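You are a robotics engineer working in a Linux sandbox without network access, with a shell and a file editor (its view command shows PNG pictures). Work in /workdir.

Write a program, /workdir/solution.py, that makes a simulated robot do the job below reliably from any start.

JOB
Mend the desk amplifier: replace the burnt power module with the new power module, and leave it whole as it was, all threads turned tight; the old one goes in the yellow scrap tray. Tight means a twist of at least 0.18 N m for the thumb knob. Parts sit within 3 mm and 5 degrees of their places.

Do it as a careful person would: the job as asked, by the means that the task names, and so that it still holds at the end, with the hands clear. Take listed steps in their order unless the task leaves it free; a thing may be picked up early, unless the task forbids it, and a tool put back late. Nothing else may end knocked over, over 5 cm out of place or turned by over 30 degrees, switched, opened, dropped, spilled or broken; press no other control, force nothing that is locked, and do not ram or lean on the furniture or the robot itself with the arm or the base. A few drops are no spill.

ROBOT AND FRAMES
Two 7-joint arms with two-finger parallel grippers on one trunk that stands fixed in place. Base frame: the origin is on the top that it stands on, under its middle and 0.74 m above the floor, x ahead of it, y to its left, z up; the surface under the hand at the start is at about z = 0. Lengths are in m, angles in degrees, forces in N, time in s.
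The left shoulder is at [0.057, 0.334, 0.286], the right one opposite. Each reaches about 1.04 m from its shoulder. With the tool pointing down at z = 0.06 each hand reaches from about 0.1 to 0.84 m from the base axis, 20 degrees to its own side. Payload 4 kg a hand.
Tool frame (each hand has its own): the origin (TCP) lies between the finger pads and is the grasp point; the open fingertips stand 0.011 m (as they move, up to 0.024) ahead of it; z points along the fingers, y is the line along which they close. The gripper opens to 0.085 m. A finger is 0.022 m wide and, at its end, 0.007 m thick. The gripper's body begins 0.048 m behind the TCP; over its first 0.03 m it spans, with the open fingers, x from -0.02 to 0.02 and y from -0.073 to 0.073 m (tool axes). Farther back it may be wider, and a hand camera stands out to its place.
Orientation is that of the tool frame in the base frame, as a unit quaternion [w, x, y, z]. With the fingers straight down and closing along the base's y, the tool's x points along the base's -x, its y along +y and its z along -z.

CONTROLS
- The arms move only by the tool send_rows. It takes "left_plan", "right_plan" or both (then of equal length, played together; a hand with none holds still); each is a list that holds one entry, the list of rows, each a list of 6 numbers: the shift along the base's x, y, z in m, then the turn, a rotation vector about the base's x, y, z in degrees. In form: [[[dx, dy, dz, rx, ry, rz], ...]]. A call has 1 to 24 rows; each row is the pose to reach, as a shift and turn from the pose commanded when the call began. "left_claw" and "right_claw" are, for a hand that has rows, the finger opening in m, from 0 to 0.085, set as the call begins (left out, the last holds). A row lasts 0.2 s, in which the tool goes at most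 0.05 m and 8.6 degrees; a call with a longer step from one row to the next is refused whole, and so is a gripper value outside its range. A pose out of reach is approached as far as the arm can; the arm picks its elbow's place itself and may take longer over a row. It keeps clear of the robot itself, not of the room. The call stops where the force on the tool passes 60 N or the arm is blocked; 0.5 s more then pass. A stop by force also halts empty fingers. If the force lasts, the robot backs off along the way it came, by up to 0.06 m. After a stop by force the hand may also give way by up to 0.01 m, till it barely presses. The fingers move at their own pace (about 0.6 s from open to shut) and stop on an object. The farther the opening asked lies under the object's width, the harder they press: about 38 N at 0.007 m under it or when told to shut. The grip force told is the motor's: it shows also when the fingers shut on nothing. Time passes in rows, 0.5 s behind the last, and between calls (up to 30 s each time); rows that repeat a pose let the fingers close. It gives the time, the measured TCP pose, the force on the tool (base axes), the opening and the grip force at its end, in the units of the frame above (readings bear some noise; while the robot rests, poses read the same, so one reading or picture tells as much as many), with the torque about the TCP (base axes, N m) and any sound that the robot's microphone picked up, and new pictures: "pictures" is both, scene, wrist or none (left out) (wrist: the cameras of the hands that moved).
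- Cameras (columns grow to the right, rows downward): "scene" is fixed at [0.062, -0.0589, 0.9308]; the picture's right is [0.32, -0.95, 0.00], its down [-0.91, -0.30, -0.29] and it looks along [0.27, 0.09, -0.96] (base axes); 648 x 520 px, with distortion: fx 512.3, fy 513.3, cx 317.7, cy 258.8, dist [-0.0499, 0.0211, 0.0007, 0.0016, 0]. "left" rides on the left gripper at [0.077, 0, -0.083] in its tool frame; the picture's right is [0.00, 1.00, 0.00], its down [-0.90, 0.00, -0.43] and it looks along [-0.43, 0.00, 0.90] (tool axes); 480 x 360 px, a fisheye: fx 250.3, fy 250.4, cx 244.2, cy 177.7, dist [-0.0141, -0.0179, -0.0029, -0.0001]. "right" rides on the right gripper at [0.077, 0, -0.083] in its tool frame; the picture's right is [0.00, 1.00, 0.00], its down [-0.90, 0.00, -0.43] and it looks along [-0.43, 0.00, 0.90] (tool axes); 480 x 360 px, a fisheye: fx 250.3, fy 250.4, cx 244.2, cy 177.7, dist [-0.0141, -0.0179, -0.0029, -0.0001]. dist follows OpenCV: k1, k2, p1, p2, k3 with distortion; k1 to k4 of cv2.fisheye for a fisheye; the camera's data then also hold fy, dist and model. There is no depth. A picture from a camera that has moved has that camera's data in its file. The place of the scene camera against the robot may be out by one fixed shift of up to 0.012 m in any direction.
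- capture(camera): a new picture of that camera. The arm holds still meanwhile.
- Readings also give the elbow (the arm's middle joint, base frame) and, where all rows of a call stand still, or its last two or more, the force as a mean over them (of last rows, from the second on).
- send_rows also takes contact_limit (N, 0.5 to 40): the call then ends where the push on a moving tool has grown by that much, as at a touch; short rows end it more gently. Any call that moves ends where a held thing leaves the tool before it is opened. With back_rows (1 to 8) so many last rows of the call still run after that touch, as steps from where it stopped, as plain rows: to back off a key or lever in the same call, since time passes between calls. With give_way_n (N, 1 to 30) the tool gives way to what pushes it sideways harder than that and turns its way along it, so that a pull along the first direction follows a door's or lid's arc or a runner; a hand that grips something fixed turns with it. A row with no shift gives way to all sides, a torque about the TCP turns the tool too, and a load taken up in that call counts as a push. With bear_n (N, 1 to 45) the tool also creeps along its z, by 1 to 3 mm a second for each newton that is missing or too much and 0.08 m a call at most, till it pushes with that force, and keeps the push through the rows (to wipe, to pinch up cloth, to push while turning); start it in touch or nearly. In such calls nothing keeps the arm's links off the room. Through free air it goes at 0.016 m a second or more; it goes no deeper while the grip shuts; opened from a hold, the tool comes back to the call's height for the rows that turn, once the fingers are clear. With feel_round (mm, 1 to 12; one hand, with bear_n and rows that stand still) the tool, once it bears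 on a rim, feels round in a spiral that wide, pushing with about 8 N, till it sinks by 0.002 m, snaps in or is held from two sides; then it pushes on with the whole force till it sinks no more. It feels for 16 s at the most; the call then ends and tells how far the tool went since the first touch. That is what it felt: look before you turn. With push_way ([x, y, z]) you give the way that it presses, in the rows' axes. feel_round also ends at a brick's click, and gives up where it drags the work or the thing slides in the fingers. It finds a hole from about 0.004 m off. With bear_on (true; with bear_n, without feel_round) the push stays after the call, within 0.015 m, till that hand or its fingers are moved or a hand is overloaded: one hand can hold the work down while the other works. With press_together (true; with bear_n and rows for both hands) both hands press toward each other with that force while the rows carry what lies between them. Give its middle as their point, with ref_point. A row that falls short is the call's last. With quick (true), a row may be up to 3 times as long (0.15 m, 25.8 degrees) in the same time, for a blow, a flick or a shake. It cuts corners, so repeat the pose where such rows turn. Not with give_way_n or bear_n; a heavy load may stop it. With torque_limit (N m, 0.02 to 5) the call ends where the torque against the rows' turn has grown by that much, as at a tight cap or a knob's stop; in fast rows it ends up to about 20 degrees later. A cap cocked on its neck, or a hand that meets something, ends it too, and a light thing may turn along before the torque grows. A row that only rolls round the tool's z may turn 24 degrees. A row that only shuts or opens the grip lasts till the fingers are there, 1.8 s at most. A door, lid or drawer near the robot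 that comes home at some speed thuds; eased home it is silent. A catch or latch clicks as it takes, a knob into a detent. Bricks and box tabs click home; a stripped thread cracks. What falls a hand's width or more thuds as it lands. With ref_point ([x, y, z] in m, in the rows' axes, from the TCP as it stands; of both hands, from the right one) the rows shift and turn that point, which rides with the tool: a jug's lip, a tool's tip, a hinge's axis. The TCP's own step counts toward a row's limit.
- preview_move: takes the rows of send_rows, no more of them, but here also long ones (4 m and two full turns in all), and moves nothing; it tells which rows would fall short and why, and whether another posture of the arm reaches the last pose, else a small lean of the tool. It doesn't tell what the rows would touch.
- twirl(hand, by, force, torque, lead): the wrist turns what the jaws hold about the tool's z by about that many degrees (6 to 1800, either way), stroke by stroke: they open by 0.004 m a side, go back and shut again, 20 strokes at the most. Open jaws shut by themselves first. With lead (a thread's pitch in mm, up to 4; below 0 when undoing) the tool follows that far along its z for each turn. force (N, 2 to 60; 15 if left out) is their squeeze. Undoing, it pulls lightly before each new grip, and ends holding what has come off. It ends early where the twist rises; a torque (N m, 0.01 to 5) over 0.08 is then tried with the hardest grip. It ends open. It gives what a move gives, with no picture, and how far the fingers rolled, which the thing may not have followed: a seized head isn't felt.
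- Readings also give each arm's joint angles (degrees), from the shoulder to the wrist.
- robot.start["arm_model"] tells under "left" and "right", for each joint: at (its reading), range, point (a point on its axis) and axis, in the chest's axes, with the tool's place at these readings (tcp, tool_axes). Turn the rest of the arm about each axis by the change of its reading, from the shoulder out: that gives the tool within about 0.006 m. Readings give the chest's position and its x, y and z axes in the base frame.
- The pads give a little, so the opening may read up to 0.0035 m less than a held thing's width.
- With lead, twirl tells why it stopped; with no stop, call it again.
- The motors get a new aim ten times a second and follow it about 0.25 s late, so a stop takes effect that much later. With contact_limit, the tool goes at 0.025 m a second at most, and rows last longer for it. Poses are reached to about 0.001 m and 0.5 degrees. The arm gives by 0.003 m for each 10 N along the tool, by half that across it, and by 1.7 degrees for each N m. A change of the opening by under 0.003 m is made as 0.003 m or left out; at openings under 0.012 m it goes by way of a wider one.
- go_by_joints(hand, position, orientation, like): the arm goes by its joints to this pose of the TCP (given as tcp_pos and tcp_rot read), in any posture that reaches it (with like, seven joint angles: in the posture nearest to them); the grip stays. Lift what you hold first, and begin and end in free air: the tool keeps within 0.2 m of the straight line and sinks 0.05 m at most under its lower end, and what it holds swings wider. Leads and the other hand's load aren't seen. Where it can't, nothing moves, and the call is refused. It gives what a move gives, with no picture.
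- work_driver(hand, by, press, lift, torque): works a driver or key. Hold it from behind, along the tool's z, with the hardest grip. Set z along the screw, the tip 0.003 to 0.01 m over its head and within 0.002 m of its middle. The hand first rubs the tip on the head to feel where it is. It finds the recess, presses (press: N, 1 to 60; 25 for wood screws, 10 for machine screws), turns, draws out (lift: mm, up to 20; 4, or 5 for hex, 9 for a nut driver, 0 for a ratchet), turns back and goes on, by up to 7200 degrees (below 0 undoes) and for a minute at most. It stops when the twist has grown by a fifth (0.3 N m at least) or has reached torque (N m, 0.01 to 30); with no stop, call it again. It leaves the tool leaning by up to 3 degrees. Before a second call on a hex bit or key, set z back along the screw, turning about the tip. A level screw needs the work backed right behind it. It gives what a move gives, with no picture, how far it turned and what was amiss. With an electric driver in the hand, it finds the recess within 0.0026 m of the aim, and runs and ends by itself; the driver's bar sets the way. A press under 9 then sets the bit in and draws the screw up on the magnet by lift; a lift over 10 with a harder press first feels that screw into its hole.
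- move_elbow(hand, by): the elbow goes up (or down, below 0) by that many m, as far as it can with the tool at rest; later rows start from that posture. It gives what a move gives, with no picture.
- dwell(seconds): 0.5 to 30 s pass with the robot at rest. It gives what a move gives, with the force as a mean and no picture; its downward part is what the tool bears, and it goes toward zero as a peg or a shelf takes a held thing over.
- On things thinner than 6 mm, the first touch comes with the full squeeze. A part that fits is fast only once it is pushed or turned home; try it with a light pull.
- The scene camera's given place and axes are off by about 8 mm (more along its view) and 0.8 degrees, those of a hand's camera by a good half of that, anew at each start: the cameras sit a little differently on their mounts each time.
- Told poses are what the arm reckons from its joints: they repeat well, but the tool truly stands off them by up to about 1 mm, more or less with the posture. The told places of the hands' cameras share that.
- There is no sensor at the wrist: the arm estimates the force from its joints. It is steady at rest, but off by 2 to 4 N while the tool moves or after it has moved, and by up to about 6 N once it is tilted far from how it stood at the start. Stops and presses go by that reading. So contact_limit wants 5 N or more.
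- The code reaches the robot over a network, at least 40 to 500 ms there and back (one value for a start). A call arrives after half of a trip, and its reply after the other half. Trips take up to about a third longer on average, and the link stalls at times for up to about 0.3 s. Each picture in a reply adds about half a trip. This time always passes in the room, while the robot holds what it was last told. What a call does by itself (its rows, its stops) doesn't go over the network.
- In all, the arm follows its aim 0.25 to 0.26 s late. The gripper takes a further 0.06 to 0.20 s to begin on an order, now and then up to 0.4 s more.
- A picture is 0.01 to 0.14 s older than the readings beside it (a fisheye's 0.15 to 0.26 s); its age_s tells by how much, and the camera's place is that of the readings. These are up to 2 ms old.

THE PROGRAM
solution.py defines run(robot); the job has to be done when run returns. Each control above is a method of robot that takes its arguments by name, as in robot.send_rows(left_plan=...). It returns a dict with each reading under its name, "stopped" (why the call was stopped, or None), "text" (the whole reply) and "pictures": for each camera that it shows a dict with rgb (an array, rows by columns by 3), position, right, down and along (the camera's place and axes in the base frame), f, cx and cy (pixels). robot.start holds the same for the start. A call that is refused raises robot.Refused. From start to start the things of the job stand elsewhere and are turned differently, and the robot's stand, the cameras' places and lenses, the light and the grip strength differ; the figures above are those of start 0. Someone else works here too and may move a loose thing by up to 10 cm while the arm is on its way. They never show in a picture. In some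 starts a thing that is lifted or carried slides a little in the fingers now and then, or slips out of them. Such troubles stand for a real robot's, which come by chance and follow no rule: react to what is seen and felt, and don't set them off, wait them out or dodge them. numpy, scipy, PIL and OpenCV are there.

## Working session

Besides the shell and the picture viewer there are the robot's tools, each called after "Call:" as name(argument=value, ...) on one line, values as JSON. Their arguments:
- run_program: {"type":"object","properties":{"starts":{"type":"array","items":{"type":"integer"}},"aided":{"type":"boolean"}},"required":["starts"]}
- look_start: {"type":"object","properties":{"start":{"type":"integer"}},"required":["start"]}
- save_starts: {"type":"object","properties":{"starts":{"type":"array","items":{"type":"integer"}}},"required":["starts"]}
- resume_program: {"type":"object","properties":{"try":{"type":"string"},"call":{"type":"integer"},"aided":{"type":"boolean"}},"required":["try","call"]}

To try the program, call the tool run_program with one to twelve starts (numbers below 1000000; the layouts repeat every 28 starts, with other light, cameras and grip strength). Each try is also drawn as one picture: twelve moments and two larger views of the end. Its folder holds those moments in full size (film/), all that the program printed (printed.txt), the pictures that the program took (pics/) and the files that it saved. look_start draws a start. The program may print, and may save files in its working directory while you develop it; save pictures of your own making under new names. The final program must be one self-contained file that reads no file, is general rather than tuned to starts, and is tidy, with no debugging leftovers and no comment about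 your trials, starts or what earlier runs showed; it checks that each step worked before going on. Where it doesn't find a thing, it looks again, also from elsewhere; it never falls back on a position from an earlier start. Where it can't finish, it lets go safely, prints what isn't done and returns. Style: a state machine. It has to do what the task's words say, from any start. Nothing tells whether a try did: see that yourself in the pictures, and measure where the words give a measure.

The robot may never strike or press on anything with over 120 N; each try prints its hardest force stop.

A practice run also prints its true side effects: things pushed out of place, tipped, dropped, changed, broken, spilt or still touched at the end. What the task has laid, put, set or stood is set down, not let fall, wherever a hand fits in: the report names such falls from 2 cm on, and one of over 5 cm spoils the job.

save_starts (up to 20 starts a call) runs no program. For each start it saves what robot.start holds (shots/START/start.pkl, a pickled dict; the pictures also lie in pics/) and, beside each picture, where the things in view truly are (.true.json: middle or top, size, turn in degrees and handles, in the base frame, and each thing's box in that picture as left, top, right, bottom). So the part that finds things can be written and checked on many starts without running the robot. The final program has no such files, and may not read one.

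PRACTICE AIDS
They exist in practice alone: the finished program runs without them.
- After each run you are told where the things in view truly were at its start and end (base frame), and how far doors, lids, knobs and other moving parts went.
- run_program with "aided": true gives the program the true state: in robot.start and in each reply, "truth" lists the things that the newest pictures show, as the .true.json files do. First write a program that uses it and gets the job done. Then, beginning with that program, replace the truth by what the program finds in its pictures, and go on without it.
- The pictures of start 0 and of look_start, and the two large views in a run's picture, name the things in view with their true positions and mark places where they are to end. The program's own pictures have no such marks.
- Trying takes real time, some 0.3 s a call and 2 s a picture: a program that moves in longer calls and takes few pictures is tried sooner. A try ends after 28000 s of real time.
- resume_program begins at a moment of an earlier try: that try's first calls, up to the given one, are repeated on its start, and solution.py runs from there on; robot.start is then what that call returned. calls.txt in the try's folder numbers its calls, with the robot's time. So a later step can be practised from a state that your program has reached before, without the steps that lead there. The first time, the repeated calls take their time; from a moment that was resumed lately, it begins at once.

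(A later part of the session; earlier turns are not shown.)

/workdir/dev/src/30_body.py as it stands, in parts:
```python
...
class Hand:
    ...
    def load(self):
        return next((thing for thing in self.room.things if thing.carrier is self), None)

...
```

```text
[223 612s]   load lid s0.71 change [-0.1  0.1 -0.1] [0.2 0.1 0. ] err(-0.7 -1.1 1.2) -0 tilt 1
[223 612s]   track l z0.155 amplifier s0.90 (0.2600 0.0076 0.0000) y-117.4 t0.0 err(-0.5 2.0 0.0) -0 tilt 0
[230 624s]   contact 8 z 0.0777 load z 0.0420 [0.1, -1.1, 0.1]
[233 627s]   track l z0.130 lid s0.98 (0.2600 0.0077 0.0420) y62.6 t0.0 err(0.2 -1.1 0.0) -0 tilt 0
[233 627s] ===== KNOB_ON
[233 627s]   pick thumb knob left (0.3690 -0.1197 0.0000) y0.2 t0.0 err(1.9 -0.7 0.0) 0 tilt 0 grip (0.0000 0.0000 0.0245) y-0.0 t0.0 gap 0.014
[237 632s]   track l z0.120 thumb knob s0.98 (0.3685 -0.1196 0.0000) y0.2 t0.0 err(1.5 -0.7 0.0) 0 tilt 0
[239 634s]   track l z0.054 thumb knob s0.70 (0.3696 -0.1195 0.0000) y0.2 t0.0 err(2.6 -0.5 0.0) 0 tilt 0
[247 645s]   load thumb knob s0.67 change [ 1.6  0.2 -1.9] [-0.1 -0.3 -0. ] err(4.1 -0.6 -1.7) 0 tilt 2
[250 656s]   load thumb knob s0.47 change [ 0.2 -0.2  0.4] [0.1 0.  0. ] err(3.7 1.6 -1.5) -0 tilt 2
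[250 656s]   track l z0.122 lid s0.89 (0.2598 0.0077 0.0420) y62.6 t0.0 err(0.1 -0.8 0.0) -0 tilt 0
[254 662s]   contact 8 z 0.1045 load z 0.0777 [0.8, 0.6, 2.1]
[259 668s]   contact 8 z 0.1044 load z 0.0776 [0.0, 0.7, 0.7]
[264 674s]   contact 8 z 0.1047 load z 0.0779 [0.8, 0.2, 0.3]
[269 679s]   contact 8 z 0.1045 load z 0.0777 [-0.1, 0.1, -0.5]
[274 685s]   contact 8 z 0.1044 load z 0.0776 [1.0, 0.2, -0.6]
[279 691s]   contact 8 z 0.1044 load z 0.0776 [0.5, -0.3, -0.1]
[284 696s]   contact 8 z 0.1045 load z 0.0777 [1.0, 0.5, 1.5]
[288 702s]   contact 8 z 0.1044 load z 0.0776 [1.9, -0.1, 0.5]
[293 707s]   contact 8 z 0.1045 load z 0.0777 [0.8, 0.4, 1.0]
[298 713s]   contact 8 z 0.1044 load z 0.0776 [0.8, 0.8, -0.4]
[303 719s]   contact 8 z 0.1043 load z 0.0775 [1.9, 0.2, 0.4]
[308 725s]   contact 8 z 0.1044 load z 0.0776 [0.4, 0.7, 0.7]
[313 732s]   contact 8 z 0.0984 load z 0.0716 [-0.3, -3.1, 0.7]
[316 756s] ===== TIGHTEN
[323 769s]   track r z0.127 lid s0.97 (0.2580 0.0080 0.0420) y62.1 t0.0 err(-0.5 0.8 0.0) -1 tilt 0
   [329 917s twirl] fingers rolled: 784.0 | strokes: 7 | stopped: the twist at the wrist rose to the torque asked for
[329 917s]   twirl right 1804.0 z 0.0946 [ 65.7  28.2   8.  115.3  -5.3  35.9 -65.4]
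[332 920s]   track r z0.130 lid s0.98 (0.2587 0.0080 0.0420) y62.0 t0.0 err(-0.1 0.3 0.0) -1 tilt 0
[332 920s] ===== CLEAR
The amplifier is mended.
calls 335 clock 924.4 real 1283

start 10: the program ran to its end; ended at 747 s after 236 calls; force stops 0; side effects: none; picture: runs/020_start10/film.png
truly, at the start (base frame, m): amplifier case middle [0.206, 0.01, 0.04], turned -126.0 degrees; amplifier lid middle [0.207, 0.01, 0.055], turned -126.0 degrees; new power module middle [0.182, -0.135, 0.018], turned 80.0 degrees; thumb knob middle [0.207, 0.01, 0.075], turned -126.0 degrees; scrap tray top [0.25, 0.195, 0.004], turned -90.0 degrees; lid middle [0.42, 0.47, 0.23], turned -70.0 degrees; leaflet middle [0.472, 0.041, 0.133], turned -82.0 degrees; water bottle middle [0.42, 0.47, 0.127], turned -70.0 degrees; yellow scrap tray middle [0.25, 0.195, 0.012], turned -90.0 degrees; mug middle [0.28, 0.48, 0.068], turned -120.0 degrees
truly, at the end (base frame, m): amplifier case middle [0.206, 0.011, 0.04], turned -127.0 degrees; amplifier lid middle [0.206, 0.011, 0.055], turned -127.0 degrees; new power module middle [0.182, -0.022, 0.025], turned -126.0 degrees; thumb knob middle [0.206, 0.01, 0.075], turned -107.0 degrees; burnt power module middle [0.25, 0.196, 0.022], turned -180.0 degrees; scrap tray top [0.25, 0.195, 0.004], turned -90.0 degrees
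truly, parts that move: kitchen scale tare button slides from 0 (shut) to 2 (open) mm: -0 at the start, -0 to -0 on the way, -0 at the end
18 z 0.0526 load z 0.0094 [0.6, -0.3, -2.3]
[150 470s]   track l z0.130 amplifier s0.99 (0.2068 0.0099 0.0000) y-126.2 t0.0 err(-0.4 0.7 0.0) -0 tilt 0
[150 470s] ===== LID_ON
[150 470s]   pick lid right (0.3079 -0.2399 0.0000) y30.1 t0.0 err(-0.5 -0.8 0.0) 0 tilt 0 grip (0.0000 0.0000 0.0355) y-90.0 t0.0 gap 0.032
[157 481s]   track r z0.156 lid s1.00 (0.3084 -0.2382 0.0000) y29.5 t0.0 err(0.8 0.5 0.0) -0 tilt 0
[159 483s]   track r z0.065 lid s1.00 (0.3089 -0.2380 0.0000) y29.5 t0.0 err(1.3 0.4 0.0) -0 tilt 0
[167 494s]   load lid s0.95 change [ 0.3 -0.3 -0.3] [-0.1 -0.3 -0.2] err(0.8 0.3 -0.2) -1 tilt 0
[170 498s]   load lid s0.78 change [0.2 0.1 0.2] [0.1 0.1 0. ] err(0.9 -0.0 -0.2) -0 tilt 0
[170 498s]   track r z0.156 amplifier s0.86 (0.2072 0.0113 0.0000) y-126.7 t0.0 err(-1.7 0.2 0.0) -1 tilt 0
[177 509s]   contact 8 z 0.0779 load z 0.0419 [-1.3, -2.8, 2.4]
[180 512s]   track r z0.130 lid s0.96 (0.2065 0.0115 0.0420) y53.3 t0.0 err(0.1 0.7 0.0) -1 tilt 0
[180 512s] ===== KNOB_ON
[180 512s]   pick thumb knob right (0.2713 -0.1322 0.0000) y-179.8 t0.0 err(0.7 0.2 0.0) 0 tilt 0 grip (0.0000 0.0000 0.0245) y90.0 t0.0 gap 0.014
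[184 517s]   track r z0.120 thumb knob s0.94 (0.2727 -0.1315 0.0000) y-179.8 t0.0 err(-0.7 -0.5 0.0) 0 tilt 0
[186 518s]   track r z0.054 thumb knob s0.78 (0.2728 -0.1322 0.0000) y-179.8 t0.0 err(-0.8 0.2 0.0) 0 tilt 0
[194 529s]   load thumb knob s0.67 change [-0.   0.6 -0.1] [ 0.4 -0.  -0. ] err(-0.1 0.4 0.4) 0 tilt 1
[197 533s]   load thumb knob s0.58 change [-0.1  0.3  0.5] [ 0.4 -0.1 -0. ] err(-0.9 1.1 0.9) -0 tilt 1
[197 533s]   track r z0.120 lid s0.96 (0.2070 0.0115 0.0420) y53.2 t0.0 err(0.4 0.3 0.0) -1 tilt 0
[201 538s]   contact 8 z 0.1046 load z 0.0804 [-0.4, -1.7, 0.7]
[206 543s]   contact 8 z 0.1044 load z 0.0802 [-0.2, -0.6, 2.1]
[211 548s]   contact 8 z 0.1046 load z 0.0804 [0.1, -1.8, -0.1]
[214 552s]   contact 8 z 0.1044 load z 0.0802 [-1.2, -0.5, 1.9]
[219 558s]   contact 8 z 0.0983 load z 0.0741 [-0.6, -1.7, 0.0]
[222 583s] ===== TIGHTEN
[225 592s]   track r z0.127 lid s0.95 (0.2070 0.0108 0.0420) y53.1 t0.0 err(0.5 -0.9 0.0) -1 tilt 0
   [231 739s twirl] fingers rolled: 810.0 | strokes: 7 | stopped: the twist at the wrist rose to the torque asked for
[231 739s]   twirl right 1820.0 z 0.0925 [ 68.2  26.6   2.5 119.1  -2.5  33.6 -64.5]
[234 742s]   track r z0.130 lid s0.94 (0.2058 0.0114 0.0420) y53.0 t0.0 err(0.2 0.4 0.0) 0 tilt 0
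[234 742s] ===== CLEAR
The amplifier is mended.
calls 237 clock 747.0 real 1072

start 11: the program ran to its end; ended at 557 s after 171 calls; force stops 0; side effects: none; picture: runs/020_start11/film.png
truly, at the start (base frame, m): amplifier case middle [0.202, 0.028, 0.04], turned -96.0 degrees; amplifier lid middle [0.203, 0.028, 0.055], turned -96.0 degrees; new power module middle [0.23, -0.137, 0.018], turned 130.0 degrees; thumb knob middle [0.203, 0.028, 0.075], turned -96.0 degrees; scrap tray top [0.25, 0.195, 0.004], turned -90.0 degrees; lid middle [0.42, 0.47, 0.23], turned -70.0 degrees; leaflet middle [0.503, -0.052, 0.133], turned -87.0 degrees; water bottle middle [0.42, 0.47, 0.127], turned -70.0 degrees; mug middle [0.28, 0.48, 0.068], turned -120.0 degrees; parts bin middle [0.62, 0.5, 0.083], turned -90.0 degrees; yellow scrap tray middle [0.25, 0.195, 0.012], turned -90.0 degrees; yellow mini breadboard middle [0.685, 0.53, 0.028], turned -78.0 degrees
truly, at the end (base frame, m): amplifier case middle [0.202, 0.028, 0.04], turned -96.0 degrees; amplifier lid middle [0.271, -0.252, 0.013], turned 30.0 degrees; new power module middle [0.23, -0.137, 0.018], turned 130.0 degrees; thumb knob middle [0.332, 0.024, 0.007], turned 60.0 degrees; burnt power module middle [0.199, -0.012, 0.025], turned -96.0 degrees; scrap tray top [0.25, 0.195, 0.004], turned -90.0 degrees
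rying to put the burnt module into the scrap tray: the fingers met something above the burnt module.
[125 475s] ===== OLD_OUT
[125 475s]   pick burnt module left (0.2065 0.0680 0.0070) y84.6 t0.0 err(80.4 0.0 0.0) -179 tilt 0 grip (0.0000 -0.0040 0.0460) y180.0 t0.0 gap 0.043
[133 491s]   track l z0.141 amplifier s0.84 (0.2027 0.0269 0.0000) y84.4 t0.0 err(-1.0 -0.8 0.0) -180 tilt 0
[135 492s]   track l z0.083 amplifier s0.97 (0.2029 0.0270 0.0000) y84.3 t0.0 err(-0.9 -1.0 0.0) -180 tilt 0
[139 498s]   contact 10 z 0.0596  [1.5, 0.0, 1.6]
While trying to put the burnt module into the scrap tray: the fingers met something above the burnt module.
[140 501s] ===== OLD_OUT
[140 501s]   pick burnt module left (0.2068 0.0668 0.0070) y84.3 t0.0 err(79.2 0.0 0.0) -180 tilt 0 grip (0.0000 -0.0040 0.0460) y-0.0 t0.0 gap 0.043
[143 512s]   track l z0.141 amplifier s0.86 (0.2030 0.0274 0.0000) y84.4 t0.0 err(-0.5 -1.1 0.0) -180 tilt 0
[145 514s]   track l z0.083 amplifier s0.83 (0.2031 0.0269 0.0000) y84.4 t0.0 err(-1.0 -1.2 0.0) -180 tilt 0
[147 518s]   contact 10 z 0.0592  [2.2, 0.8, 1.3]
While trying to put the burnt module into the scrap tray: the fingers met something above the burnt module.
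[148 520s] ===== OLD_OUT
[148 520s]   pick burnt module left (0.2071 0.0667 0.0070) y84.4 t0.0 err(79.1 -0.3 0.0) -180 tilt 0 grip (0.0000 -0.0040 0.0460) y-0.0 t0.0 gap 0.043
[151 522s]   track l z0.142 amplifier s0.85 (0.2029 0.0273 0.0000) y84.4 t0.0 err(-0.6 -1.0 0.0) -180 tilt 0
[153 524s]   track l z0.082 amplifier s0.83 (0.2027 0.0274 0.0000) y84.4 t0.0 err(-0.6 -0.8 0.0) -180 tilt 0
[155 528s]   contact 10 z 0.0596  [-1.1, -0.2, 1.8]
While trying to put the burnt module into the scrap tray: the fingers met something above the burnt module.
[156 531s] ===== OLD_OUT
[156 531s]   pick burnt module right (0.2066 0.0672 0.0070) y84.4 t0.0 err(79.5 0.2 0.0) -180 tilt 0 grip (0.0000 -0.0040 0.0460) y180.0 t0.0 gap 0.043
[162 542s]   track r z0.142 amplifier s0.81 (0.2029 0.0282 0.0000) y84.5 t0.0 err(0.3 -0.8 0.0) -180 tilt 0
[164 544s]   track r z0.082 amplifier s0.95 (0.2029 0.0286 0.0000) y84.5 t0.0 err(0.7 -0.9 0.0) -179 tilt 0
[168 550s]   contact 10 z 0.0596  [2.2, 0.0, 0.8]
While trying to put the burnt module into the scrap tray: the fingers met something above the burnt module.
Not done: put the burnt module into the scrap tray; plug the new module in; put the lid back on; start the thumb knob on its thread; turn the thumb knob tight.
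calls 172 clock 556.9 real 773

start 12: the program ran to its end; ended at 815 s after 217 calls; force stops 0; side effects: none; picture: runs/020_start12/film.png
truly, at the start (base frame, m): amplifier case middle [0.178, -0.03, 0.04], turned -131.0 degrees; amplifier lid middle [0.178, -0.031, 0.055], turned -131.0 degrees; new power module middle [0.099, -0.184, 0.018], turned -55.0 degrees; thumb knob middle [0.178, -0.031, 0.075], turned -131.0 degrees; scrap tray top [0.25, 0.195, 0.004], turned -90.0 degrees; leaflet middle [0.442, -0.134, 0.133], turned -103.0 degrees; yellow scrap tray middle [0.25, 0.195, 0.012], turned -90.0 degrees; lid middle [0.42, 0.47, 0.23], turned -70.0 degrees; water bottle middle [0.42, 0.47, 0.127], turned -70.0 degrees
truly, at the end (base frame, m): amplifier case middle [0.177, -0.03, 0.04], turned -131.0 degrees; amplifier lid middle [0.178, -0.031, 0.055], turned -131.0 degrees; thumb knob middle [0.178, -0.031, 0.075], turned 65.0 degrees; burnt power module middle [0.25, 0.196, 0.022], turned 179.0 degrees; scrap tray top [0.25, 0.195, 0.004], turned -90.0 degrees
truly, parts that move: kitchen scale tare button slides from 0 (shut) to 2 (open) mm: -0 at the start, -0 to -0 on the way, -0 at the end
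w a turn about the tool's z of: [360.0, -90.0] | heard: snap | stopped in row 17 (left hand): the force on the tool changed by as much as was asked; the commanded pose now lies on the row's line, as far along as the tool got
[146 520s]   contact 18 z 0.0531 load z 0.0098 [0.8, 1.5, -0.3]
[149 524s]   track l z0.130 amplifier s0.99 (0.1769 -0.0299 0.0000) y-131.4 t0.0 err(0.0 -0.1 0.0) -0 tilt 0
[149 524s] ===== LID_ON
[149 524s]   pick lid left (0.2368 -0.2047 0.0000) y59.8 t0.0 err(0.2 0.3 0.0) -0 tilt 0 grip (0.0000 0.0000 0.0355) y-90.0 t0.0 gap 0.032
[153 542s]   track l z0.155 lid s1.00 (0.2367 -0.2043 0.0000) y59.7 t0.0 err(0.5 0.6 0.0) -0 tilt 0
[155 544s]   track l z0.066 lid s0.99 (0.2367 -0.2044 0.0000) y59.6 t0.0 err(0.3 0.6 0.0) -0 tilt 0
[163 558s]   load lid s0.89 change [ 0.4 -0.6 -0.1] [-0.1 -0.6 -0. ] err(-0.2 0.9 -0.1) -0 tilt 0
[166 562s]   load lid s0.75 change [ 0.1  0.3 -0.4] [-0.   0.1  0. ] err(-0.6 0.9 1.2) 1 tilt 1
[166 562s]   track l z0.155 amplifier s0.86 (0.1771 -0.0299 0.0000) y-131.3 t0.0 err(-0.1 -0.0 0.0) -0 tilt 0
[173 575s]   contact 8 z 0.0778 load z 0.0415 [2.0, -0.5, 2.0]
[176 578s]   track l z0.130 lid s0.98 (0.1772 -0.0301 0.0420) y48.5 t0.0 err(0.1 1.3 0.0) -1 tilt 0
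[176 578s] ===== KNOB_ON
[176 578s]   pick thumb knob left (0.2592 0.0718 0.0000) y-120.3 t0.0 err(-0.3 -1.2 0.0) -0 tilt 0 grip (0.0000 0.0000 0.0245) y135.0 t0.0 gap 0.014
[180 584s]   track l z0.119 thumb knob s0.88 (0.2602 0.0724 0.0000) y-120.3 t0.0 err(-1.3 -0.5 0.0) -0 tilt 0
[182 586s]   track l z0.055 thumb knob s0.74 (0.2603 0.0725 0.0000) y-120.3 t0.0 err(-1.4 -0.5 0.0) -0 tilt 0
[189 598s]   load thumb knob s0.58 change [-0.4 -0.6  0.5] [ 0.3 -0.   0. ] err(-1.3 0.5 1.1) -0 tilt 2
[192 610s]   load thumb knob s0.54 change [1.  1.1 0.5] [-0.8  0.9  0. ] err(-1.0 1.5 1.1) 0 tilt 2
[192 610s]   track l z0.118 lid s0.94 (0.1773 -0.0300 0.0420) y48.5 t0.0 err(0.3 1.2 0.0) -0 tilt 0
[196 618s]   contact 8 z 0.0975 load z 0.0745 [-0.9, -0.1, 1.0]
[199 643s] ===== TIGHTEN
[206 657s]   track r z0.127 lid s0.97 (0.1781 -0.0310 0.0420) y48.3 t0.0 err(0.1 -0.1 0.0) -1 tilt 0
   [212 805s twirl] fingers rolled: 784.0 | strokes: 7 | stopped: the twist at the wrist rose to the torque asked for
[212 805s]   twirl right 1804.0 z 0.0940 [ 66.6  22.4  -2.4 127.3   2.2  29.9 -51.2]
[215 808s]   track r z0.130 lid s0.94 (0.1775 -0.0310 0.0420) y48.5 t0.0 err(-0.3 0.3 0.0) -1 tilt 0
[215 808s] ===== CLEAR
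The amplifier is mended.
calls 218 clock 814.6 real 1108

start 14: the program ran to its end; ended at 862 s after 287 calls; force stops 0; side effects: none; picture: runs/020_start14/film.png
truly, at the start (base frame, m): amplifier case middle [0.181, 0.006, 0.04], turned -80.0 degrees; amplifier lid middle [0.181, 0.006, 0.055], turned -80.0 degrees; new power module middle [0.11, -0.228, 0.018], turned 68.0 degrees; thumb knob middle [0.181, 0.006, 0.075], turned -80.0 degrees; scrap tray top [0.25, 0.195, 0.004], turned -90.0 degrees; leaflet middle [0.444, -0.107, 0.133], turned -76.0 degrees; lid middle [0.42, 0.47, 0.23], turned -70.0 degrees; water bottle middle [0.42, 0.47, 0.127], turned -70.0 degrees; yellow scrap tray middle [0.25, 0.195, 0.012], turned -90.0 degrees; mug middle [0.28, 0.48, 0.068], turned -120.0 degrees
truly, at the end (base frame, m): amplifier case middle [0.181, 0.006, 0.04], turned -81.0 degrees; amplifier lid middle [0.181, 0.006, 0.055], turned -81.0 degrees; thumb knob middle [0.181, 0.007, 0.075], turned 96.0 degrees; burnt power module middle [0.249, 0.195, 0.022], turned -45.0 degrees; scrap tray top [0.25, 0.195, 0.004], turned -90.0 degrees
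se now lies on the row's line, as far along as the tool got
[214 593s]   contact 18 z 0.0531 load z 0.0093 [2.0, -2.8, -1.7]
[217 596s]   track l z0.130 amplifier s0.97 (0.1798 0.0061 0.0000) y-79.6 t0.0 err(-0.3 -1.2 0.0) 0 tilt 0
[217 596s] ===== LID_ON
[217 596s]   pick lid left (0.2371 -0.1928 0.0000) y-90.3 t0.0 err(0.8 -0.9 0.0) -0 tilt 0 grip (0.0000 0.0000 0.0355) y90.0 t0.0 gap 0.032
[221 604s]   track l z0.155 lid s1.00 (0.2370 -0.1927 0.0000) y-90.2 t0.0 err(0.7 -1.0 0.0) -0 tilt 0
[223 606s]   track l z0.066 lid s0.99 (0.2368 -0.1928 0.0000) y-90.3 t0.0 err(0.8 -1.2 0.0) -0 tilt 0
[231 618s]   load lid s0.93 change [ 0.2 -0.5  0. ] [-0.5 -0.3  0.3] err(0.7 -1.6 -0.4) -0 tilt 0
[234 621s]   load lid s0.74 change [-0.   0.5  0. ] [ 0.1  0.1 -0.1] err(0.0 -0.7 0.3) 1 tilt 1
[234 621s]   track l z0.156 amplifier s0.86 (0.1804 0.0057 0.0000) y-79.7 t0.0 err(0.2 -0.7 0.0) 0 tilt 0
[241 632s]   contact 8 z 0.0777 load z 0.0420 [-0.4, 1.6, 3.0]
[244 635s]   track l z0.130 lid s0.96 (0.1798 0.0055 0.0420) y-79.8 t0.0 err(0.3 -1.3 0.0) 0 tilt 0
[244 635s] ===== KNOB_ON
[244 635s]   pick thumb knob left (0.0658 -0.1328 0.0000) y179.7 t0.0 err(2.2 0.9 0.0) -0 tilt 0 grip (0.0000 0.0000 0.0245) y180.0 t0.0 gap 0.014
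[248 640s]   track l z0.120 thumb knob s0.98 (0.0679 -0.1328 0.0000) y179.7 t0.0 err(0.0 0.8 0.0) -0 tilt 0
[250 640s]   track l z0.119 thumb knob s0.86 (0.0682 -0.1329 0.0000) y179.7 t0.0 err(-0.2 0.9 0.0) -0 tilt 0
[252 642s]   track l z0.054 thumb knob s0.70 (0.0681 -0.1326 0.0000) y179.7 t0.0 err(-0.1 0.6 0.0) -0 tilt 0
[259 653s]   load thumb knob s0.69 change [0.5 0.1 0.8] [-0.  -0.1 -0. ] err(0.7 -0.1 1.3) -0 tilt 1
[262 663s]   load thumb knob s0.74 change [-0.8 -0.2  1.8] [ 0.1 -0.   0. ] err(-0.4 0.1 2.1) 0 tilt 1
[262 663s]   track l z0.118 lid s0.99 (0.1801 0.0051 0.0420) y-79.8 t0.0 err(0.7 -1.1 0.0) 0 tilt 0
[266 668s]   contact 8 z 0.1041 load z 0.0820 [-0.3, 0.8, 3.1]
[271 674s]   contact 8 z 0.0981 load z 0.0760 [-1.3, 0.8, 3.4]
[274 699s] ===== TIGHTEN
[278 709s]   track l z0.127 lid s1.00 (0.1803 0.0057 0.0420) y-80.2 t0.0 err(0.2 -0.8 0.0) -0 tilt 0
   [282 855s twirl] fingers rolled: 794.0 | strokes: 7 | stopped: the twist at the wrist rose to the torque asked for
[282 855s]   twirl left 1824.0 z 0.0924 [ 43.7  29.2 -34.2 122.7  28.4  35.1  30.3]
[285 857s]   track l z0.130 lid s0.96 (0.1795 0.0058 0.0420) y-80.6 t0.0 err(-0.0 -1.5 0.0) 0 tilt 0
[285 857s] ===== CLEAR
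The amplifier is mended.
calls 288 clock 861.8 real 1205

start 16: the program ran to its end; ended at 934 s after 345 calls; force stops 0; side effects: none; picture: runs/020_start16/film.png
truly, at the start (base frame, m): amplifier case middle [0.171, -0.026, 0.04], turned -46.0 degrees; amplifier lid middle [0.172, -0.026, 0.055], turned -46.0 degrees; new power module middle [0.255, -0.238, 0.018], turned 133.0 degrees; thumb knob middle [0.172, -0.026, 0.075], turned -46.0 degrees; scrap tray top [0.25, 0.195, 0.004], turned -90.0 degrees; leaflet middle [0.487, 0.007, 0.133], turned -89.0 degrees; yellow scrap tray middle [0.25, 0.195, 0.012], turned -90.0 degrees; lid middle [0.42, 0.47, 0.23], turned -70.0 degrees; water bottle middle [0.42, 0.47, 0.127], turned -70.0 degrees
truly, at the end (base frame, m): amplifier case middle [0.173, -0.026, 0.04], turned -45.0 degrees; amplifier lid middle [0.173, -0.026, 0.055], turned -45.0 degrees; thumb knob middle [0.174, -0.026, 0.075], turned 59.0 degrees; burnt power module middle [0.251, 0.195, 0.022], turned 0.0 degrees; scrap tray top [0.25, 0.195, 0.004], turned -90.0 degrees

[270 664s]   track l z0.156 lid s1.00 (0.3019 -0.2301 0.0000) y120.4 t0.0 err(0.5 1.0 0.0) 0 tilt 0
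[272 665s]   track l z0.156 lid s1.00 (0.3014 -0.2306 0.0000) y120.4 t0.0 err(0.3 1.7 0.0) 0 tilt 0
[274 667s]   track l z0.065 lid s0.97 (0.3017 -0.2301 0.0000) y120.4 t0.0 err(0.5 1.2 0.0) 0 tilt 0
[282 679s]   load lid s0.92 change [ 0.4  0.5 -0.3] [-0.1 -0.3 -0. ] err(1.3 1.2 -0.8) 0 tilt 0
[285 689s]   load lid s0.76 change [-0.8 -0.8  0.1] [0.1 1.2 0.4] err(-0.2 0.0 0.3) 1 tilt 0
[285 689s]   track l z0.155 amplifier s0.86 (0.1727 -0.0255 0.0000) y-45.1 t0.0 err(-0.6 0.1 0.0) -0 tilt 0
[287 690s]   load lid s0.73 change [-0.1  0.7  0.5] [ 0.   0.  -0.1] err(-0.2 -0.1 2.0) 1 tilt 1
[287 690s]   track l z0.155 amplifier s0.89 (0.1729 -0.0252 0.0000) y-45.1 t0.0 err(-0.6 0.5 0.0) -0 tilt 0
[294 702s]   contact 8 z 0.0779 load z 0.0433 [-0.2, -0.7, -1.5]
[297 704s]   track l z0.130 lid s0.97 (0.1721 -0.0250 0.0420) y-45.3 t0.0 err(-1.3 0.1 0.0) 1 tilt 0
[297 704s] ===== KNOB_ON
[297 704s]   pick thumb knob left (0.2683 0.0596 0.0000) y0.1 t0.0 err(-3.7 -1.4 0.0) 0 tilt 0 grip (0.0000 0.0000 0.0245) y90.0 t0.0 gap 0.014
[301 709s]   track l z0.119 thumb knob s0.96 (0.2714 0.0623 0.0000) y0.1 t0.0 err(-0.6 1.3 0.0) 0 tilt 0
[303 710s]   track l z0.120 thumb knob s0.98 (0.2711 0.0623 0.0000) y0.1 t0.0 err(-0.9 1.3 0.0) 0 tilt 0
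[305 712s]   track l z0.054 thumb knob s0.70 (0.2709 0.0623 0.0000) y0.1 t0.0 err(-1.1 1.3 0.0) 0 tilt 0
[313 724s]   load thumb knob s0.58 change [-0.2 -0.3  1.3] [ 0.8 -0.1 -0. ] err(0.2 0.9 1.7) 0 tilt 2
[316 731s]   load thumb knob s0.39 change [ 0.   0.3 -1.4] [-0.5  0.  -0. ] err(-0.3 1.8 0.4) 0 tilt 2
[316 731s]   track l z0.117 lid s0.96 (0.1723 -0.0249 0.0420) y-45.4 t0.0 err(-1.3 0.3 0.0) 1 tilt 0
[320 737s]   contact 8 z 0.0978 load z 0.0751 [-0.3, -1.3, -0.1]
[323 762s] ===== TIGHTEN
[330 774s]   track r z0.127 lid s0.88 (0.1694 -0.0246 0.0420) y-45.3 t0.0 err(-3.5 -1.5 0.0) -0 tilt 0
[332 775s]   track r z0.128 lid s0.86 (0.1691 -0.0247 0.0420) y-45.2 t0.0 err(-3.7 -1.8 0.0) -0 tilt 0
   [338 924s twirl] fingers rolled: 784.0 | strokes: 7 | stopped: the twist at the wrist rose to the torque asked for
[338 924s]   twirl right 1804.0 z 0.0933 [ 69.6  22.7   0.4 126.9   0.   29.9 -55.6]
[341 927s]   track r z0.130 lid s0.84 (0.1781 -0.0257 0.0420) y-45.4 t0.0 err(3.4 3.9 0.0) -0 tilt 0
[341 927s] ===== CLEAR
   REFUSED go_by_joints it found no way there; nothing moved
The amplifier is mended.
calls 346 clock 934.1 real 1325
```

```bash
cd /workdir && for s in 21 1 3 5 6 8 9 10 11 12 14 16; do echo "--- $s"; grep -h -E "mount|While|REFUSED|heard: (thud|crack)|search|found" runs/020_start$s/printed.txt | cut -c1-170 | uniq -c | head -14; done
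```

```text
--- 21
      1 [18 56s]   mount left [2.6 3.6 0.2] err(0.2 1.4 0.0) 1 tilt 0
      1 [35 107s]   mount right [-4.4  3.6 -1.9] err(-1.3 -0.4 0.0) 0 tilt 0
      1 While trying to put the lid back on: the lid slipped out of the fingers.
      1 [199 604s]   search lid
      1 [229 688s]   found lid (0.1938 -0.1097 0.0000) y168.0 t0.0 err(5.5 66.3 -42.0) 90 tilt 0
      7 While trying to put the lid back on: no hand can get at the lid.
--- 1
      1 [17 54s]   mount left [ 0.8  2.1 -2.3] err(-1.2 -1.0 0.0) 0 tilt 0
      1 [34 107s]   mount right [-0.5 -2.9 -6.2] err(0.2 -1.1 0.0) -0 tilt 0
--- 3
      1 [17 46s]   mount left [-1.3 -1.9 -5.7] err(-0.9 -1.1 0.0) 0 tilt 0
      1 [34 92s]   mount right [  0.1  -2.7 -11.5] err(-0.1 -0.2 0.0) -0 tilt 0
--- 5
      1 [17 47s]   mount left [-1.8 -0.1  2.2] err(-0.1 0.3 0.0) -0 tilt 0
      1 [34 92s]   mount right [-2.1 -1.6  0.6] err(-0.4 -0.8 0.0) 0 tilt 0
--- 6
      1 [18 50s]   mount left [-3.   0.8 -1.7] err(-1.3 -3.5 0.0) 0 tilt 0
      1 [35 97s]   mount right [-4.   1.3  4.8] err(0.3 -1.7 0.0) 0 tilt 0
      1 While trying to put the lid back on: the lid is no longer where it was.
      1 [155 498s]   search lid
      1 [166 525s]   found lid (0.2716 -0.1561 0.0000) y179.7 t0.0 err(-2.6 -0.9 0.0) -0 tilt 0
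      1 While trying to put the lid back on: the lid is no longer where it was.
      1 [173 536s]   search lid
      1 [181 556s]   found lid (0.2713 -0.1560 0.0000) y179.7 t0.0 err(-2.3 -1.0 0.0) -0 tilt 0
--- 8
      1 [17 46s]   mount left [ 0.5 -1.6  2.7] err(0.9 0.3 0.0) 0 tilt 0
      1 [34 91s]   mount right [-0.1 -2.2 -3.9] err(-0.1 0.5 0.0) 0 tilt 0
--- 9
      1 [17 47s]   mount left [1.9 3.6 7.2] err(-0.2 -0.8 0.0) -0 tilt 0
      1 [34 91s]   mount right [ 4.4 -0.8 -4. ] err(-0.9 0.5 0.0) -1 tilt 0
      1 While trying to put the burnt module into the scrap tray: the burnt module did not come to rest.
      1 While trying to plug the new module in: the new module was shifted to where it can be gripped.
--- 10
      1 [17 44s]   mount left [ 3.2 -2.2  7.1] err(-0.5 -0.4 0.0) -0 tilt 0
      1 [34 89s]   mount right [ 4.7  0.7 -3.1] err(0.5 0.7 0.0) -1 tilt 0
--- 11
      1 [17 49s]   mount left [ 5.6  1.2 -2.4] err(-1.2 -0.3 0.0) 0 tilt 0
      1 [34 96s]   mount right [-0.5 -1.6  1.2] err(0.7 0.1 0.0) 1 tilt 0
      8 While trying to put the burnt module into the scrap tray: the fingers met something above the burnt module.
--- 12
      1 [17 51s]   mount left [ 1.6 -0.6  5. ] err(0.5 1.0 0.0) -0 tilt 0
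      1 [35 102s]   mount right [-1.1  0.8  3.9] err(0.0 0.4 0.0) -1 tilt 0
      1 While trying to plug the new module in: the new module stands elsewhere now.
--- 14
      1 [17 45s]   mount left [  1.6   1.4 -17.7] err(0.0 -1.2 0.0) 0 tilt 0
      1 [35 92s]   mount right [ 2.7  3.8 -0.8] err(-0.3 0.0 0.0) -0 tilt 0
      1    [127 440s go_by_joints] heard: thud | stopped (left hand): the held thing left the tool; the commanded pose is now the measured one
      1 While trying to plug the new module in: the new module slipped out of the fingers.
      1 [127 440s]   search new module
      1 [138 467s]   found new module (0.1022 -0.2211 0.0000) y55.3 t0.0 err(0.3 1.2 0.0) 0 tilt 0
      4    REFUSED go_by_joints it found no way there; nothing moved
      1 While trying to plug the new module in: go_by_joints was refused: it found no way there; nothing moved.
      4    REFUSED go_by_joints it found no way there; nothing moved
      1 While trying to plug the new module in: go_by_joints was refused: it found no way there; nothing moved.
      4    REFUSED go_by_joints it found no way there; nothing moved
      1 While trying to plug the new module in: go_by_joints was refused: it found no way there; nothing moved.
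      1 While trying to plug the new module in: the new module was shifted to where it can be gripped.
--- 16
      1 [18 47s]   mount left [-0.4  2.2  6.3] err(-1.6 -0.2 0.0) 0 tilt 0
      1 [36 93s]   mount right [-1.3 -5.2 12.5] err(-2.7 -3.7 0.0) 0 tilt 0
      7 While trying to put the burnt module into the scrap tray: the amplifier stands elsewhere now.
      1 While trying to put the lid back on: the lid did not go into its place.
      1    REFUSED go_by_joints it found no way there; nothing moved
```

```bash
cd /workdir && cat > tmp/h1.py <<'EOF'
import pickle,sys
L=pickle.load(open(f'/workdir/runs/{sys.argv[1]}/log.pkl','rb'))
import numpy as np
for i in range(int(sys.argv[2]),int(sys.argv[3])):
    e=L[i]; r=e['rep']; h=sys.argv[4]
    kw={k:(np.round(v[0][-1],4).tolist() if k.endswith('_plan') else v) for k,v in e['kw'].items() if k not in('like','orientation')}
    print(i,e['call'],kw,'->',r.get(h+'_tcp_pos'),r.get(h+'_gripper_width'),r.get(h+'_force'),(r.get('stopped') or '')[:60],r.get('heard') or '')
    for t in r.get('truth') or []:
        if len(sys.argv)>5 and sys.argv[5] in t['name']: print('     ',t['name'],t['centre'],t['yaw'],t.get('tilt'),t['foot_top_z'])
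EOF
python3 tmp/h1.py 020_start21 170 203 right amplifier | cut -c1-230
```

```text
170 go_by_joints {'hand': 'right', 'position': [0.2669771888877072, -0.058911432290503885, 0.15701277878831682]} -> [0.2668, -0.0587, 0.1572] 0.052 [0.1, -2.2, -0.5]  
      amplifier case [0.214, -0.046, 0.04] 78.0 0 [0.0, 0.08]
      amplifier lid [0.267, -0.058, 0.134] 78.0 0 [0.12, 0.147]
171 send_rows {'right_plan': [0.0002, -0.0002, -0.0002, -0.1865, 0.0734, 0.1029]} -> [0.2667, -0.0588, 0.157] 0.052 [0.1, -2.2, -0.4]  
      amplifier case [0.214, -0.046, 0.04] 78.0 0 [0.0, 0.08]
      amplifier lid [0.266, -0.058, 0.134] 78.0 0 [0.12, 0.147]
172 capture {'camera': 'right'} -> None None None  
      amplifier case [0.214, -0.046, 0.04] 78.0 0 [0.0, 0.08]
      amplifier lid [0.266, -0.058, 0.134] 78.0 0 [0.12, 0.147]
173 send_rows {'right_plan': [-0.0529, 0.0119, -0.0009, -0.1516, -0.0003, 0.1891]} -> [0.2143, -0.0472, 0.1557] 0.052 [2.0, -0.1, -3.1]  
      amplifier case [0.214, -0.046, 0.04] 78.0 0 [0.0, 0.08]
      amplifier lid [0.214, -0.047, 0.133] 78.0 0 [0.119, 0.146]
174 send_rows {'right_plan': [-0.0005, 0.0003, 0.0004, 0.4427, 0.1682, -0.1637]} -> [0.2137, -0.0474, 0.1562] 0.052 [1.6, 1.7, -3.6]  
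      amplifier case [0.214, -0.046, 0.04] 78.0 0 [0.0, 0.08]
      amplifier lid [0.213, -0.047, 0.133] 78.0 0 [0.119, 0.147]
175 send_rows {'right_plan': [0.0001, 0.0005, -0.0001, -0.0489, -0.1258, -0.1648]} -> [0.2134, -0.0465, 0.1559] 0.052 [1.9, 0.6, -3.4]  
      amplifier case [0.214, -0.046, 0.04] 78.0 0 [0.0, 0.08]
      amplifier lid [0.213, -0.046, 0.133] 78.0 0 [0.119, 0.146]
176 send_rows {'right_plan': [0.0004, -0.0004, -0.0398, -0.0497, -0.1265, 0.303]} -> [0.2141, -0.0469, 0.1166] 0.052 [2.6, 0.5, -2.6]  
      amplifier case [0.214, -0.046, 0.04] 78.0 0 [0.0, 0.08]
      amplifier lid [0.213, -0.046, 0.088] 78.0 0 [0.075, 0.101]
177 send_rows {'right_plan': [-0.0003, 0.0, -0.0005, -0.0489, -0.1258, -0.1648]} -> [0.214, -0.047, 0.1163] 0.052 [2.7, 0.9, -2.9]  
      amplifier case [0.214, -0.046, 0.04] 78.0 0 [0.0, 0.08]
      amplifier lid [0.213, -0.046, 0.087] 78.0 0 [0.074, 0.101]
178 send_rows {'right_plan': [-0.0002, 0.0001, -0.0002, -0.0489, -0.1258, -0.1648]} -> [0.2136, -0.047, 0.1154] 0.052 [2.1, -0.3, -1.8]  
      amplifier case [0.214, -0.046, 0.04] 78.0 0 [0.0, 0.08]
      amplifier lid [0.213, -0.046, 0.086] 78.0 1 [0.072, 0.1]
179 send_rows {'right_plan': [0.0002, 0.0001, -0.0433, -0.2298, 0.3534, 0.3035], 'contact_limit': 8} -> [0.2138, -0.0466, 0.0841] 0.052 [-0.2, -2.3, -1.8] stopped in row 20 (right hand): the force on the tool change 
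      amplifier case [0.214, -0.046, 0.04] 78.0 0 [0.0, 0.08]
      amplifier lid [0.213, -0.046, 0.055] 78.0 0 [0.042, 0.068]
180 send_rows {'right_plan': [0.0, 0.0, 0.005, 0.0, 0.0, 0.0]} -> [0.2137, -0.0467, 0.0888] 0.052 [-0.2, -0.3, -3.0]  
      amplifier case [0.214, -0.046, 0.04] 78.0 0 [0.0, 0.08]
      amplifier lid [0.213, -0.046, 0.06] 78.0 0 [0.047, 0.073]
181 send_rows {'right_plan': [0.0001, -0.0002, 0.0, 0.4332, 0.0538, -0.9639]} -> [0.2137, -0.0469, 0.0892] 0.052 [0.5, -0.3, -3.1]  
      amplifier case [0.214, -0.046, 0.04] 78.0 0 [0.0, 0.08]
      amplifier lid [0.213, -0.046, 0.06] 77.0 0 [0.047, 0.074]
182 send_rows {'right_plan': [0.0001, 0.0, -0.0004, -0.0489, -0.1243, -0.0413]} -> [0.2138, -0.0468, 0.0889] 0.052 [0.7, 0.1, -2.8]  
      amplifier case [0.214, -0.046, 0.04] 78.0 0 [0.0, 0.08]
      amplifier lid [0.213, -0.046, 0.06] 77.0 0 [0.046, 0.073]
183 send_rows {'right_plan': [-0.0, -0.0001, -0.0168, -0.0489, -0.1243, -0.0413], 'contact_limit': 8} -> [0.2138, -0.0465, 0.084] 0.052 [-0.2, -2.6, 1.0] stopped in row 7 (right hand): the force on the tool changed 
      amplifier case [0.214, -0.046, 0.04] 78.0 0 [0.0, 0.08]
      amplifier lid [0.213, -0.046, 0.055] 78.0 0 [0.042, 0.068]
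184 send_rows {'right_plan': [0.0, 0.0, 0.005, 0.0, 0.0, 0.0]} -> [0.2139, -0.0468, 0.0886] 0.052 [0.3, -1.3, -2.0]  
      amplifier case [0.214, -0.046, 0.04] 78.0 0 [0.0, 0.08]
      amplifier lid [0.213, -0.046, 0.06] 77.0 0 [0.046, 0.073]
185 send_rows {'right_plan': [-0.0001, -0.0001, 0.0, 0.0617, -0.1423, 2.2549]} -> [0.2135, -0.0465, 0.0893] 0.052 [0.2, -2.0, -1.8]  
      amplifier case [0.214, -0.046, 0.04] 78.0 0 [0.0, 0.08]
      amplifier lid [0.213, -0.046, 0.06] 79.0 1 [0.046, 0.074]
186 send_rows {'right_plan': [0.0003, -0.0004, -0.0007, -0.1299, 0.2259, -0.0485]} -> [0.2139, -0.0464, 0.0893] 0.052 [-0.9, -0.3, -0.1]  
      amplifier case [0.214, -0.046, 0.04] 78.0 0 [0.0, 0.08]
      amplifier lid [0.213, -0.046, 0.06] 79.0 0 [0.047, 0.074]
187 send_rows {'right_plan': [-0.0001, -0.0005, -0.0007, 0.0537, -0.2526, -0.1631]} -> [0.2138, -0.0468, 0.0888] 0.052 [-0.7, 0.1, 0.1]  
      amplifier case [0.214, -0.046, 0.04] 78.0 0 [0.0, 0.08]
      amplifier lid [0.213, -0.046, 0.06] 79.0 0 [0.046, 0.073]
188 send_rows {'right_plan': [-0.0, -0.0001, -0.0167, -0.0273, 0.1002, 0.1796], 'contact_limit': 8} -> [0.2138, -0.0467, 0.084] 0.052 [-1.5, 1.7, -0.4] stopped in row 7 (right hand): the force on the tool changed 
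      amplifier case [0.214, -0.046, 0.04] 78.0 0 [0.0, 0.08]
      amplifier lid [0.213, -0.046, 0.055] 78.0 0 [0.042, 0.068]
189 send_rows {'right_plan': [0.0, 0.0, 0.005, 0.0, 0.0, 0.0]} -> [0.2144, -0.0478, 0.0889] 0.052 [0.2, 0.6, -1.4]  
      amplifier case [0.214, -0.046, 0.04] 78.0 0 [0.0, 0.08]
      amplifier lid [0.214, -0.047, 0.06] 79.0 0 [0.047, 0.073]
190 send_rows {'right_plan': [-0.0018, 0.0012, -0.0, -0.0236, 0.1037, -1.2017]} -> [0.2132, -0.0469, 0.0886] 0.052 [3.3, -2.7, -1.9]  
      amplifier case [0.214, -0.046, 0.04] 78.0 0 [0.0, 0.08]
      amplifier lid [0.213, -0.046, 0.06] 78.0 0 [0.047, 0.073]
191 send_rows {'right_plan': [-0.0006, 0.0003, 0.0003, 0.0888, 0.0899, -0.0504]} -> [0.2132, -0.0466, 0.0887] 0.052 [5.6, -3.3, -3.1]  
      amplifier case [0.214, -0.046, 0.04] 78.0 0 [0.0, 0.08]
      amplifier lid [0.213, -0.046, 0.06] 78.0 0 [0.047, 0.073]
192 send_rows {'right_plan': [-0.0006, -0.0, 0.0002, 0.2266, 0.3058, -0.0499]} -> [0.2133, -0.0466, 0.0889] 0.052 [7.1, -2.0, -3.4]  
      amplifier case [0.214, -0.046, 0.04] 78.0 0 [0.0, 0.08]
      amplifier lid [0.213, -0.046, 0.06] 78.0 0 [0.047, 0.073]
193 send_rows {'right_plan': [-0.0007, -0.0, -0.0168, -0.0371, -0.012, -0.0507], 'contact_limit': 8} -> [0.2133, -0.0464, 0.0877] 0.052 [4.6, -0.8, -1.1] stopped in row 5 (right hand): the force on the tool changed 
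      amplifier case [0.214, -0.046, 0.04] 78.0 0 [0.0, 0.08]
      amplifier lid [0.213, -0.046, 0.059] 78.0 0 [0.046, 0.072]
194 send_rows {'right_plan': [0.0, 0.0, 0.005, 0.0, 0.0, 0.0]} -> [0.2125, -0.0463, 0.0919] 0.052 [4.6, -3.2, -5.5]  
      amplifier case [0.213, -0.046, 0.04] 79.0 0 [0.0, 0.08]
      amplifier lid [0.212, -0.046, 0.063] 78.0 0 [0.049, 0.077]
195 send_rows {'right_plan': [0.0009, 0.0006, 0.0, -0.3795, 0.0238, 0.0748]} -> [0.2127, -0.0461, 0.0923] 0.052 [3.1, -3.5, -4.7]  
      amplifier case [0.213, -0.046, 0.04] 79.0 0 [0.0, 0.08]
      amplifier lid [0.212, -0.045, 0.063] 78.0 0 [0.05, 0.077]
196 send_rows {'right_plan': [0.0007, 0.0004, -0.0004, -0.1635, -0.1143, 0.1889]} -> [0.213, -0.0456, 0.0918] 0.052 [-0.1, -2.7, -3.1]  
      amplifier case [0.213, -0.046, 0.04] 79.0 0 [0.0, 0.08]
      amplifier lid [0.212, -0.045, 0.063] 78.0 0 [0.05, 0.076]
197 send_rows {'right_plan': [0.0004, -0.0001, 0.0001, 0.065, -0.1377, -0.1647]} -> [0.213, -0.0456, 0.0918] 0.052 [-0.5, -2.2, -3.3]  
      amplifier case [0.213, -0.046, 0.04] 79.0 0 [0.0, 0.08]
      amplifier lid [0.212, -0.045, 0.063] 78.0 0 [0.05, 0.076]
198 send_rows {'right_plan': [0.0004, -0.0001, -0.0197, 0.0531, -0.2516, -0.1649], 'contact_limit': 8} -> [0.2136, -0.0463, 0.0916] 0.04 [-0.8, -1.1, -1.1] stopped in row 5 (right hand): the held thing left the tool; 
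      amplifier case [0.213, -0.046, 0.04] 78.0 0 [0.0, 0.08]
      amplifier lid [0.213, -0.046, 0.055] 78.0 0 [0.042, 0.068]
199 send_rows {'right_plan': [0.0, 0.0, 0.0384, 0.0, 0.0, 0.0]} -> [0.2133, -0.0465, 0.1303] 0.04 [-0.2, -1.9, -2.1]  
      amplifier case [0.213, -0.046, 0.04] 78.0 0 [0.0, 0.08]
      amplifier lid [0.213, -0.046, 0.055] 78.0 0 [0.042, 0.068]
200 go_by_joints {'hand': 'right', 'position': [0.24961907250109883, -0.09567313915449671, 0.23453527440606708]} -> [0.2499, -0.0955, 0.2349] 0.04 [0.5, -0.8, -1.4]  
      amplifier case [0.213, -0.046, 0.04] 78.0 0 [0.0, 0.08]
      amplifier lid [0.213, -0.046, 0.055] 78.0 0 [0.042, 0.068]
201 go_by_joints {'hand': 'right', 'position': [0.38506668601278804, -0.3169110306422577, 0.7588087540026135]} -> [0.3846, -0.3173, 0.7592] 0.04 [2.1, -1.6, -0.7]  
      amplifier case [0.213, -0.046, 0.04] 78.0 0 [0.0, 0.08]
      amplifier lid [0.213, -0.046, 0.055] 78.0 0 [0.042, 0.068]
202 go_by_joints {'hand': 'left', 'position': [0.31041184110949893, 0.028685824256336978, 0.36313980691638487]} -> [0.3847, -0.3171, 0.7589] 0.04 [2.1, -1.7, -0.7]  
      amplifier case [0.213, -0.046, 0.04] 78.0 0 [0.0, 0.08]
      amplifier lid [0.213, -0.046, 0.055] 78.0 0 [0.042, 0.068]
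```

```bash
cd /workdir && cat > dev/slides.py <<'EOF'
# list slides / slips / moved things from aided logs
import pickle,sys,glob,numpy as np
from scipy.spatial.transform import Rotation as R
N=['amplifier lid','thumb knob','new power module','burnt power module','amplifier case','yellow scrap tray']
for run in sorted(glob.glob('/workdir/runs/%s*/log.pkl'%sys.argv[1])):
    L=pickle.load(open(run,'rb')); prev={}; out=[]; last={}
    for i,e in enumerate(L):
        r=e['rep']
        if 'left_tcp_pos' not in r: continue
        T={t['name']:t for t in r.get('truth') or []}
        for n in N:
            if n not in T: continue
            t=T[n]; c=np.array(t['centre']); held=None
            for h in ('left','right'):
                if r[h+'_gripper_force']>5 and np.linalg.norm(c-r[h+'_tcp_pos'])<0.05 and n not in N[4:]:
                    w,x,y,z=r[h+'_tcp_rot']; M=R.from_quat([x,y,z,w]).as_matrix()
                    held=(h,M.T@(c-r[h+'_tcp_pos']),(t['yaw']-np.degrees(np.arctan2(-M[0,1],M[1,1]))),t.get('tilt'),i)
            p=prev.get(n)
            if held and p and p[0]==held[0] and e['call']!='twirl':
                d=(held[1]-p[1])*1e3; dy=(held[2]-p[2]+180)%360-180
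                if np.linalg.norm(d)>2.8 or abs(dy)>2.5 or abs(held[3]-p[3])>2: out.append('%d(%d) %s %s: SLIDE %s d%s yaw %.0f tilt %s->%s w%.4f z%.3f'%(i,p[4],e['tag'],e['call'],n,d.round(1),dy,p[3],held[3],r[held[0]+'_gripper_width'],r[held[0]+'_tcp_pos'][2]))
            if not held and not p and n in last and np.linalg.norm(c-last[n][0])>0.004 and not any(np.linalg.norm(c-r[h+'_tcp_pos'])<0.06 for h in('left','right')): out.append('%d(%d) %s %s: MOVED %s %s->%s yaw %s->%s'%(i,last[n][2],e['tag'],e['call'],n,last[n][0],c,last[n][1],t['yaw']))
            prev[n]=held; last[n]=(c,t['yaw'],i)
        if 'left the tool' in (r.get('stopped') or ''): out.append('%d %s %s: SLIP %s tcp %s %s'%(i,e['tag'],e['call'],r.get('heard'),r['left_tcp_pos'],r['right_tcp_pos']))
    print(run.split('/')[-2]); [print('   ',o) for o in out]
EOF
python3 dev/slides.py 019; python3 dev/slides.py 020 | cut -c1-200
```

```text
019_start21
    58(57) KNOB_OFF send_rows: SLIDE thumb knob d[ 0.3 -0.3 -2.9] yaw 0 tilt 1->1 w0.0269 z0.024
    81(79) LID_OFF go_by_joints: SLIDE amplifier lid d[ 1.  -0.3  4.8] yaw 0 tilt 0->0 w0.0520 z0.154
019_start25
019_start26
020_start1
020_start10
020_start11
020_start12
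    116(114) NEW_IN send_rows: MOVED new power module [ 0.099 -0.184  0.018]->[ 0.068 -0.167  0.018] yaw -55.0->-61.0
    118(116) NEW_IN send_rows: MOVED new power module [ 0.068 -0.167  0.018]->[ 0.03  -0.145  0.018] yaw -61.0->-66.0
020_start14
    127 NEW_IN go_by_joints: SLIP thud tcp [0.1056, -0.2243, 0.1479] [0.3853, -0.3176, 0.7589]
    181(179) NEW_IN go_by_joints: SLIDE new power module d[ 0.2 -0.8 -0.7] yaw 0 tilt 0->14 w0.0260 z0.221
    182(181) NEW_IN go_by_joints: SLIDE new power module d[-1.3  0.8  0.3] yaw 0 tilt 14->1 w0.0260 z0.141
    260(258) KNOB_ON go_by_joints: SLIDE thumb knob d[ 0.4  0.3 -0.4] yaw 5 tilt 1->1 w0.0271 z0.128
020_start16
    72(71) LID_OFF send_rows: SLIDE amplifier lid d[-0.1 -0.7  3.6] yaw -0 tilt 0->2 w0.0521 z0.097
    137(135) OLD_OUT go_by_joints: SLIDE burnt power module d[ 0.2 -1.2  2.2] yaw 1 tilt 0->5 w0.0259 z0.139
020_start21
    81(79) LID_OFF go_by_joints: SLIDE amplifier lid d[-0.5  0.3  7.1] yaw -1 tilt 0->1 w0.0520 z0.155
    176(175) LID_ON send_rows: SLIDE amplifier lid d[0.8 0.2 5.7] yaw -0 tilt 0->0 w0.0520 z0.117
    198 LID_ON send_rows: SLIP None tcp [0.3851, 0.3178, 0.7586] [0.2136, -0.0463, 0.0916]
020_start3
    55(54) KNOB_OFF send_rows: SLIDE thumb knob d[ 0.8  0.1 -0.1] yaw -11 tilt 2->2 w0.0272 z0.027
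    74(73) LID_OFF send_rows: SLIDE amplifier lid d[-0.2 -0.7  3.9] yaw -0 tilt 0->0 w0.0520 z0.156
    131(129) NEW_IN go_by_joints: SLIDE new power module d[-0.8  0.1  5.6] yaw 1 tilt 0->2 w0.0260 z0.140
    163(161) LID_ON go_by_joints: SLIDE amplifier lid d[-1.1  0.3  6.7] yaw 0 tilt 0->1 w0.0520 z0.156
020_start5
020_start6
020_start8
020_start9
    51(50) KNOB_OFF go_by_joints: SLIDE thumb knob d[-2.7 -0.7  1.2] yaw -0 tilt 1->1 w0.0279 z0.161
    52(51) KNOB_OFF go_by_joints: SLIDE thumb knob d[ 2.7  0.7 -0.3] yaw -0 tilt 1->1 w0.0279 z0.120
    162(160) NEW_IN go_by_joints: SLIDE new power module d[ 0.4 -0.1 -0.3] yaw -1 tilt 0->14 w0.0300 z0.206
    163(162) NEW_IN go_by_joints: SLIDE new power module d[-0.7 -0.8 -0.3] yaw 1 tilt 14->0 w0.0300 z0.140
```

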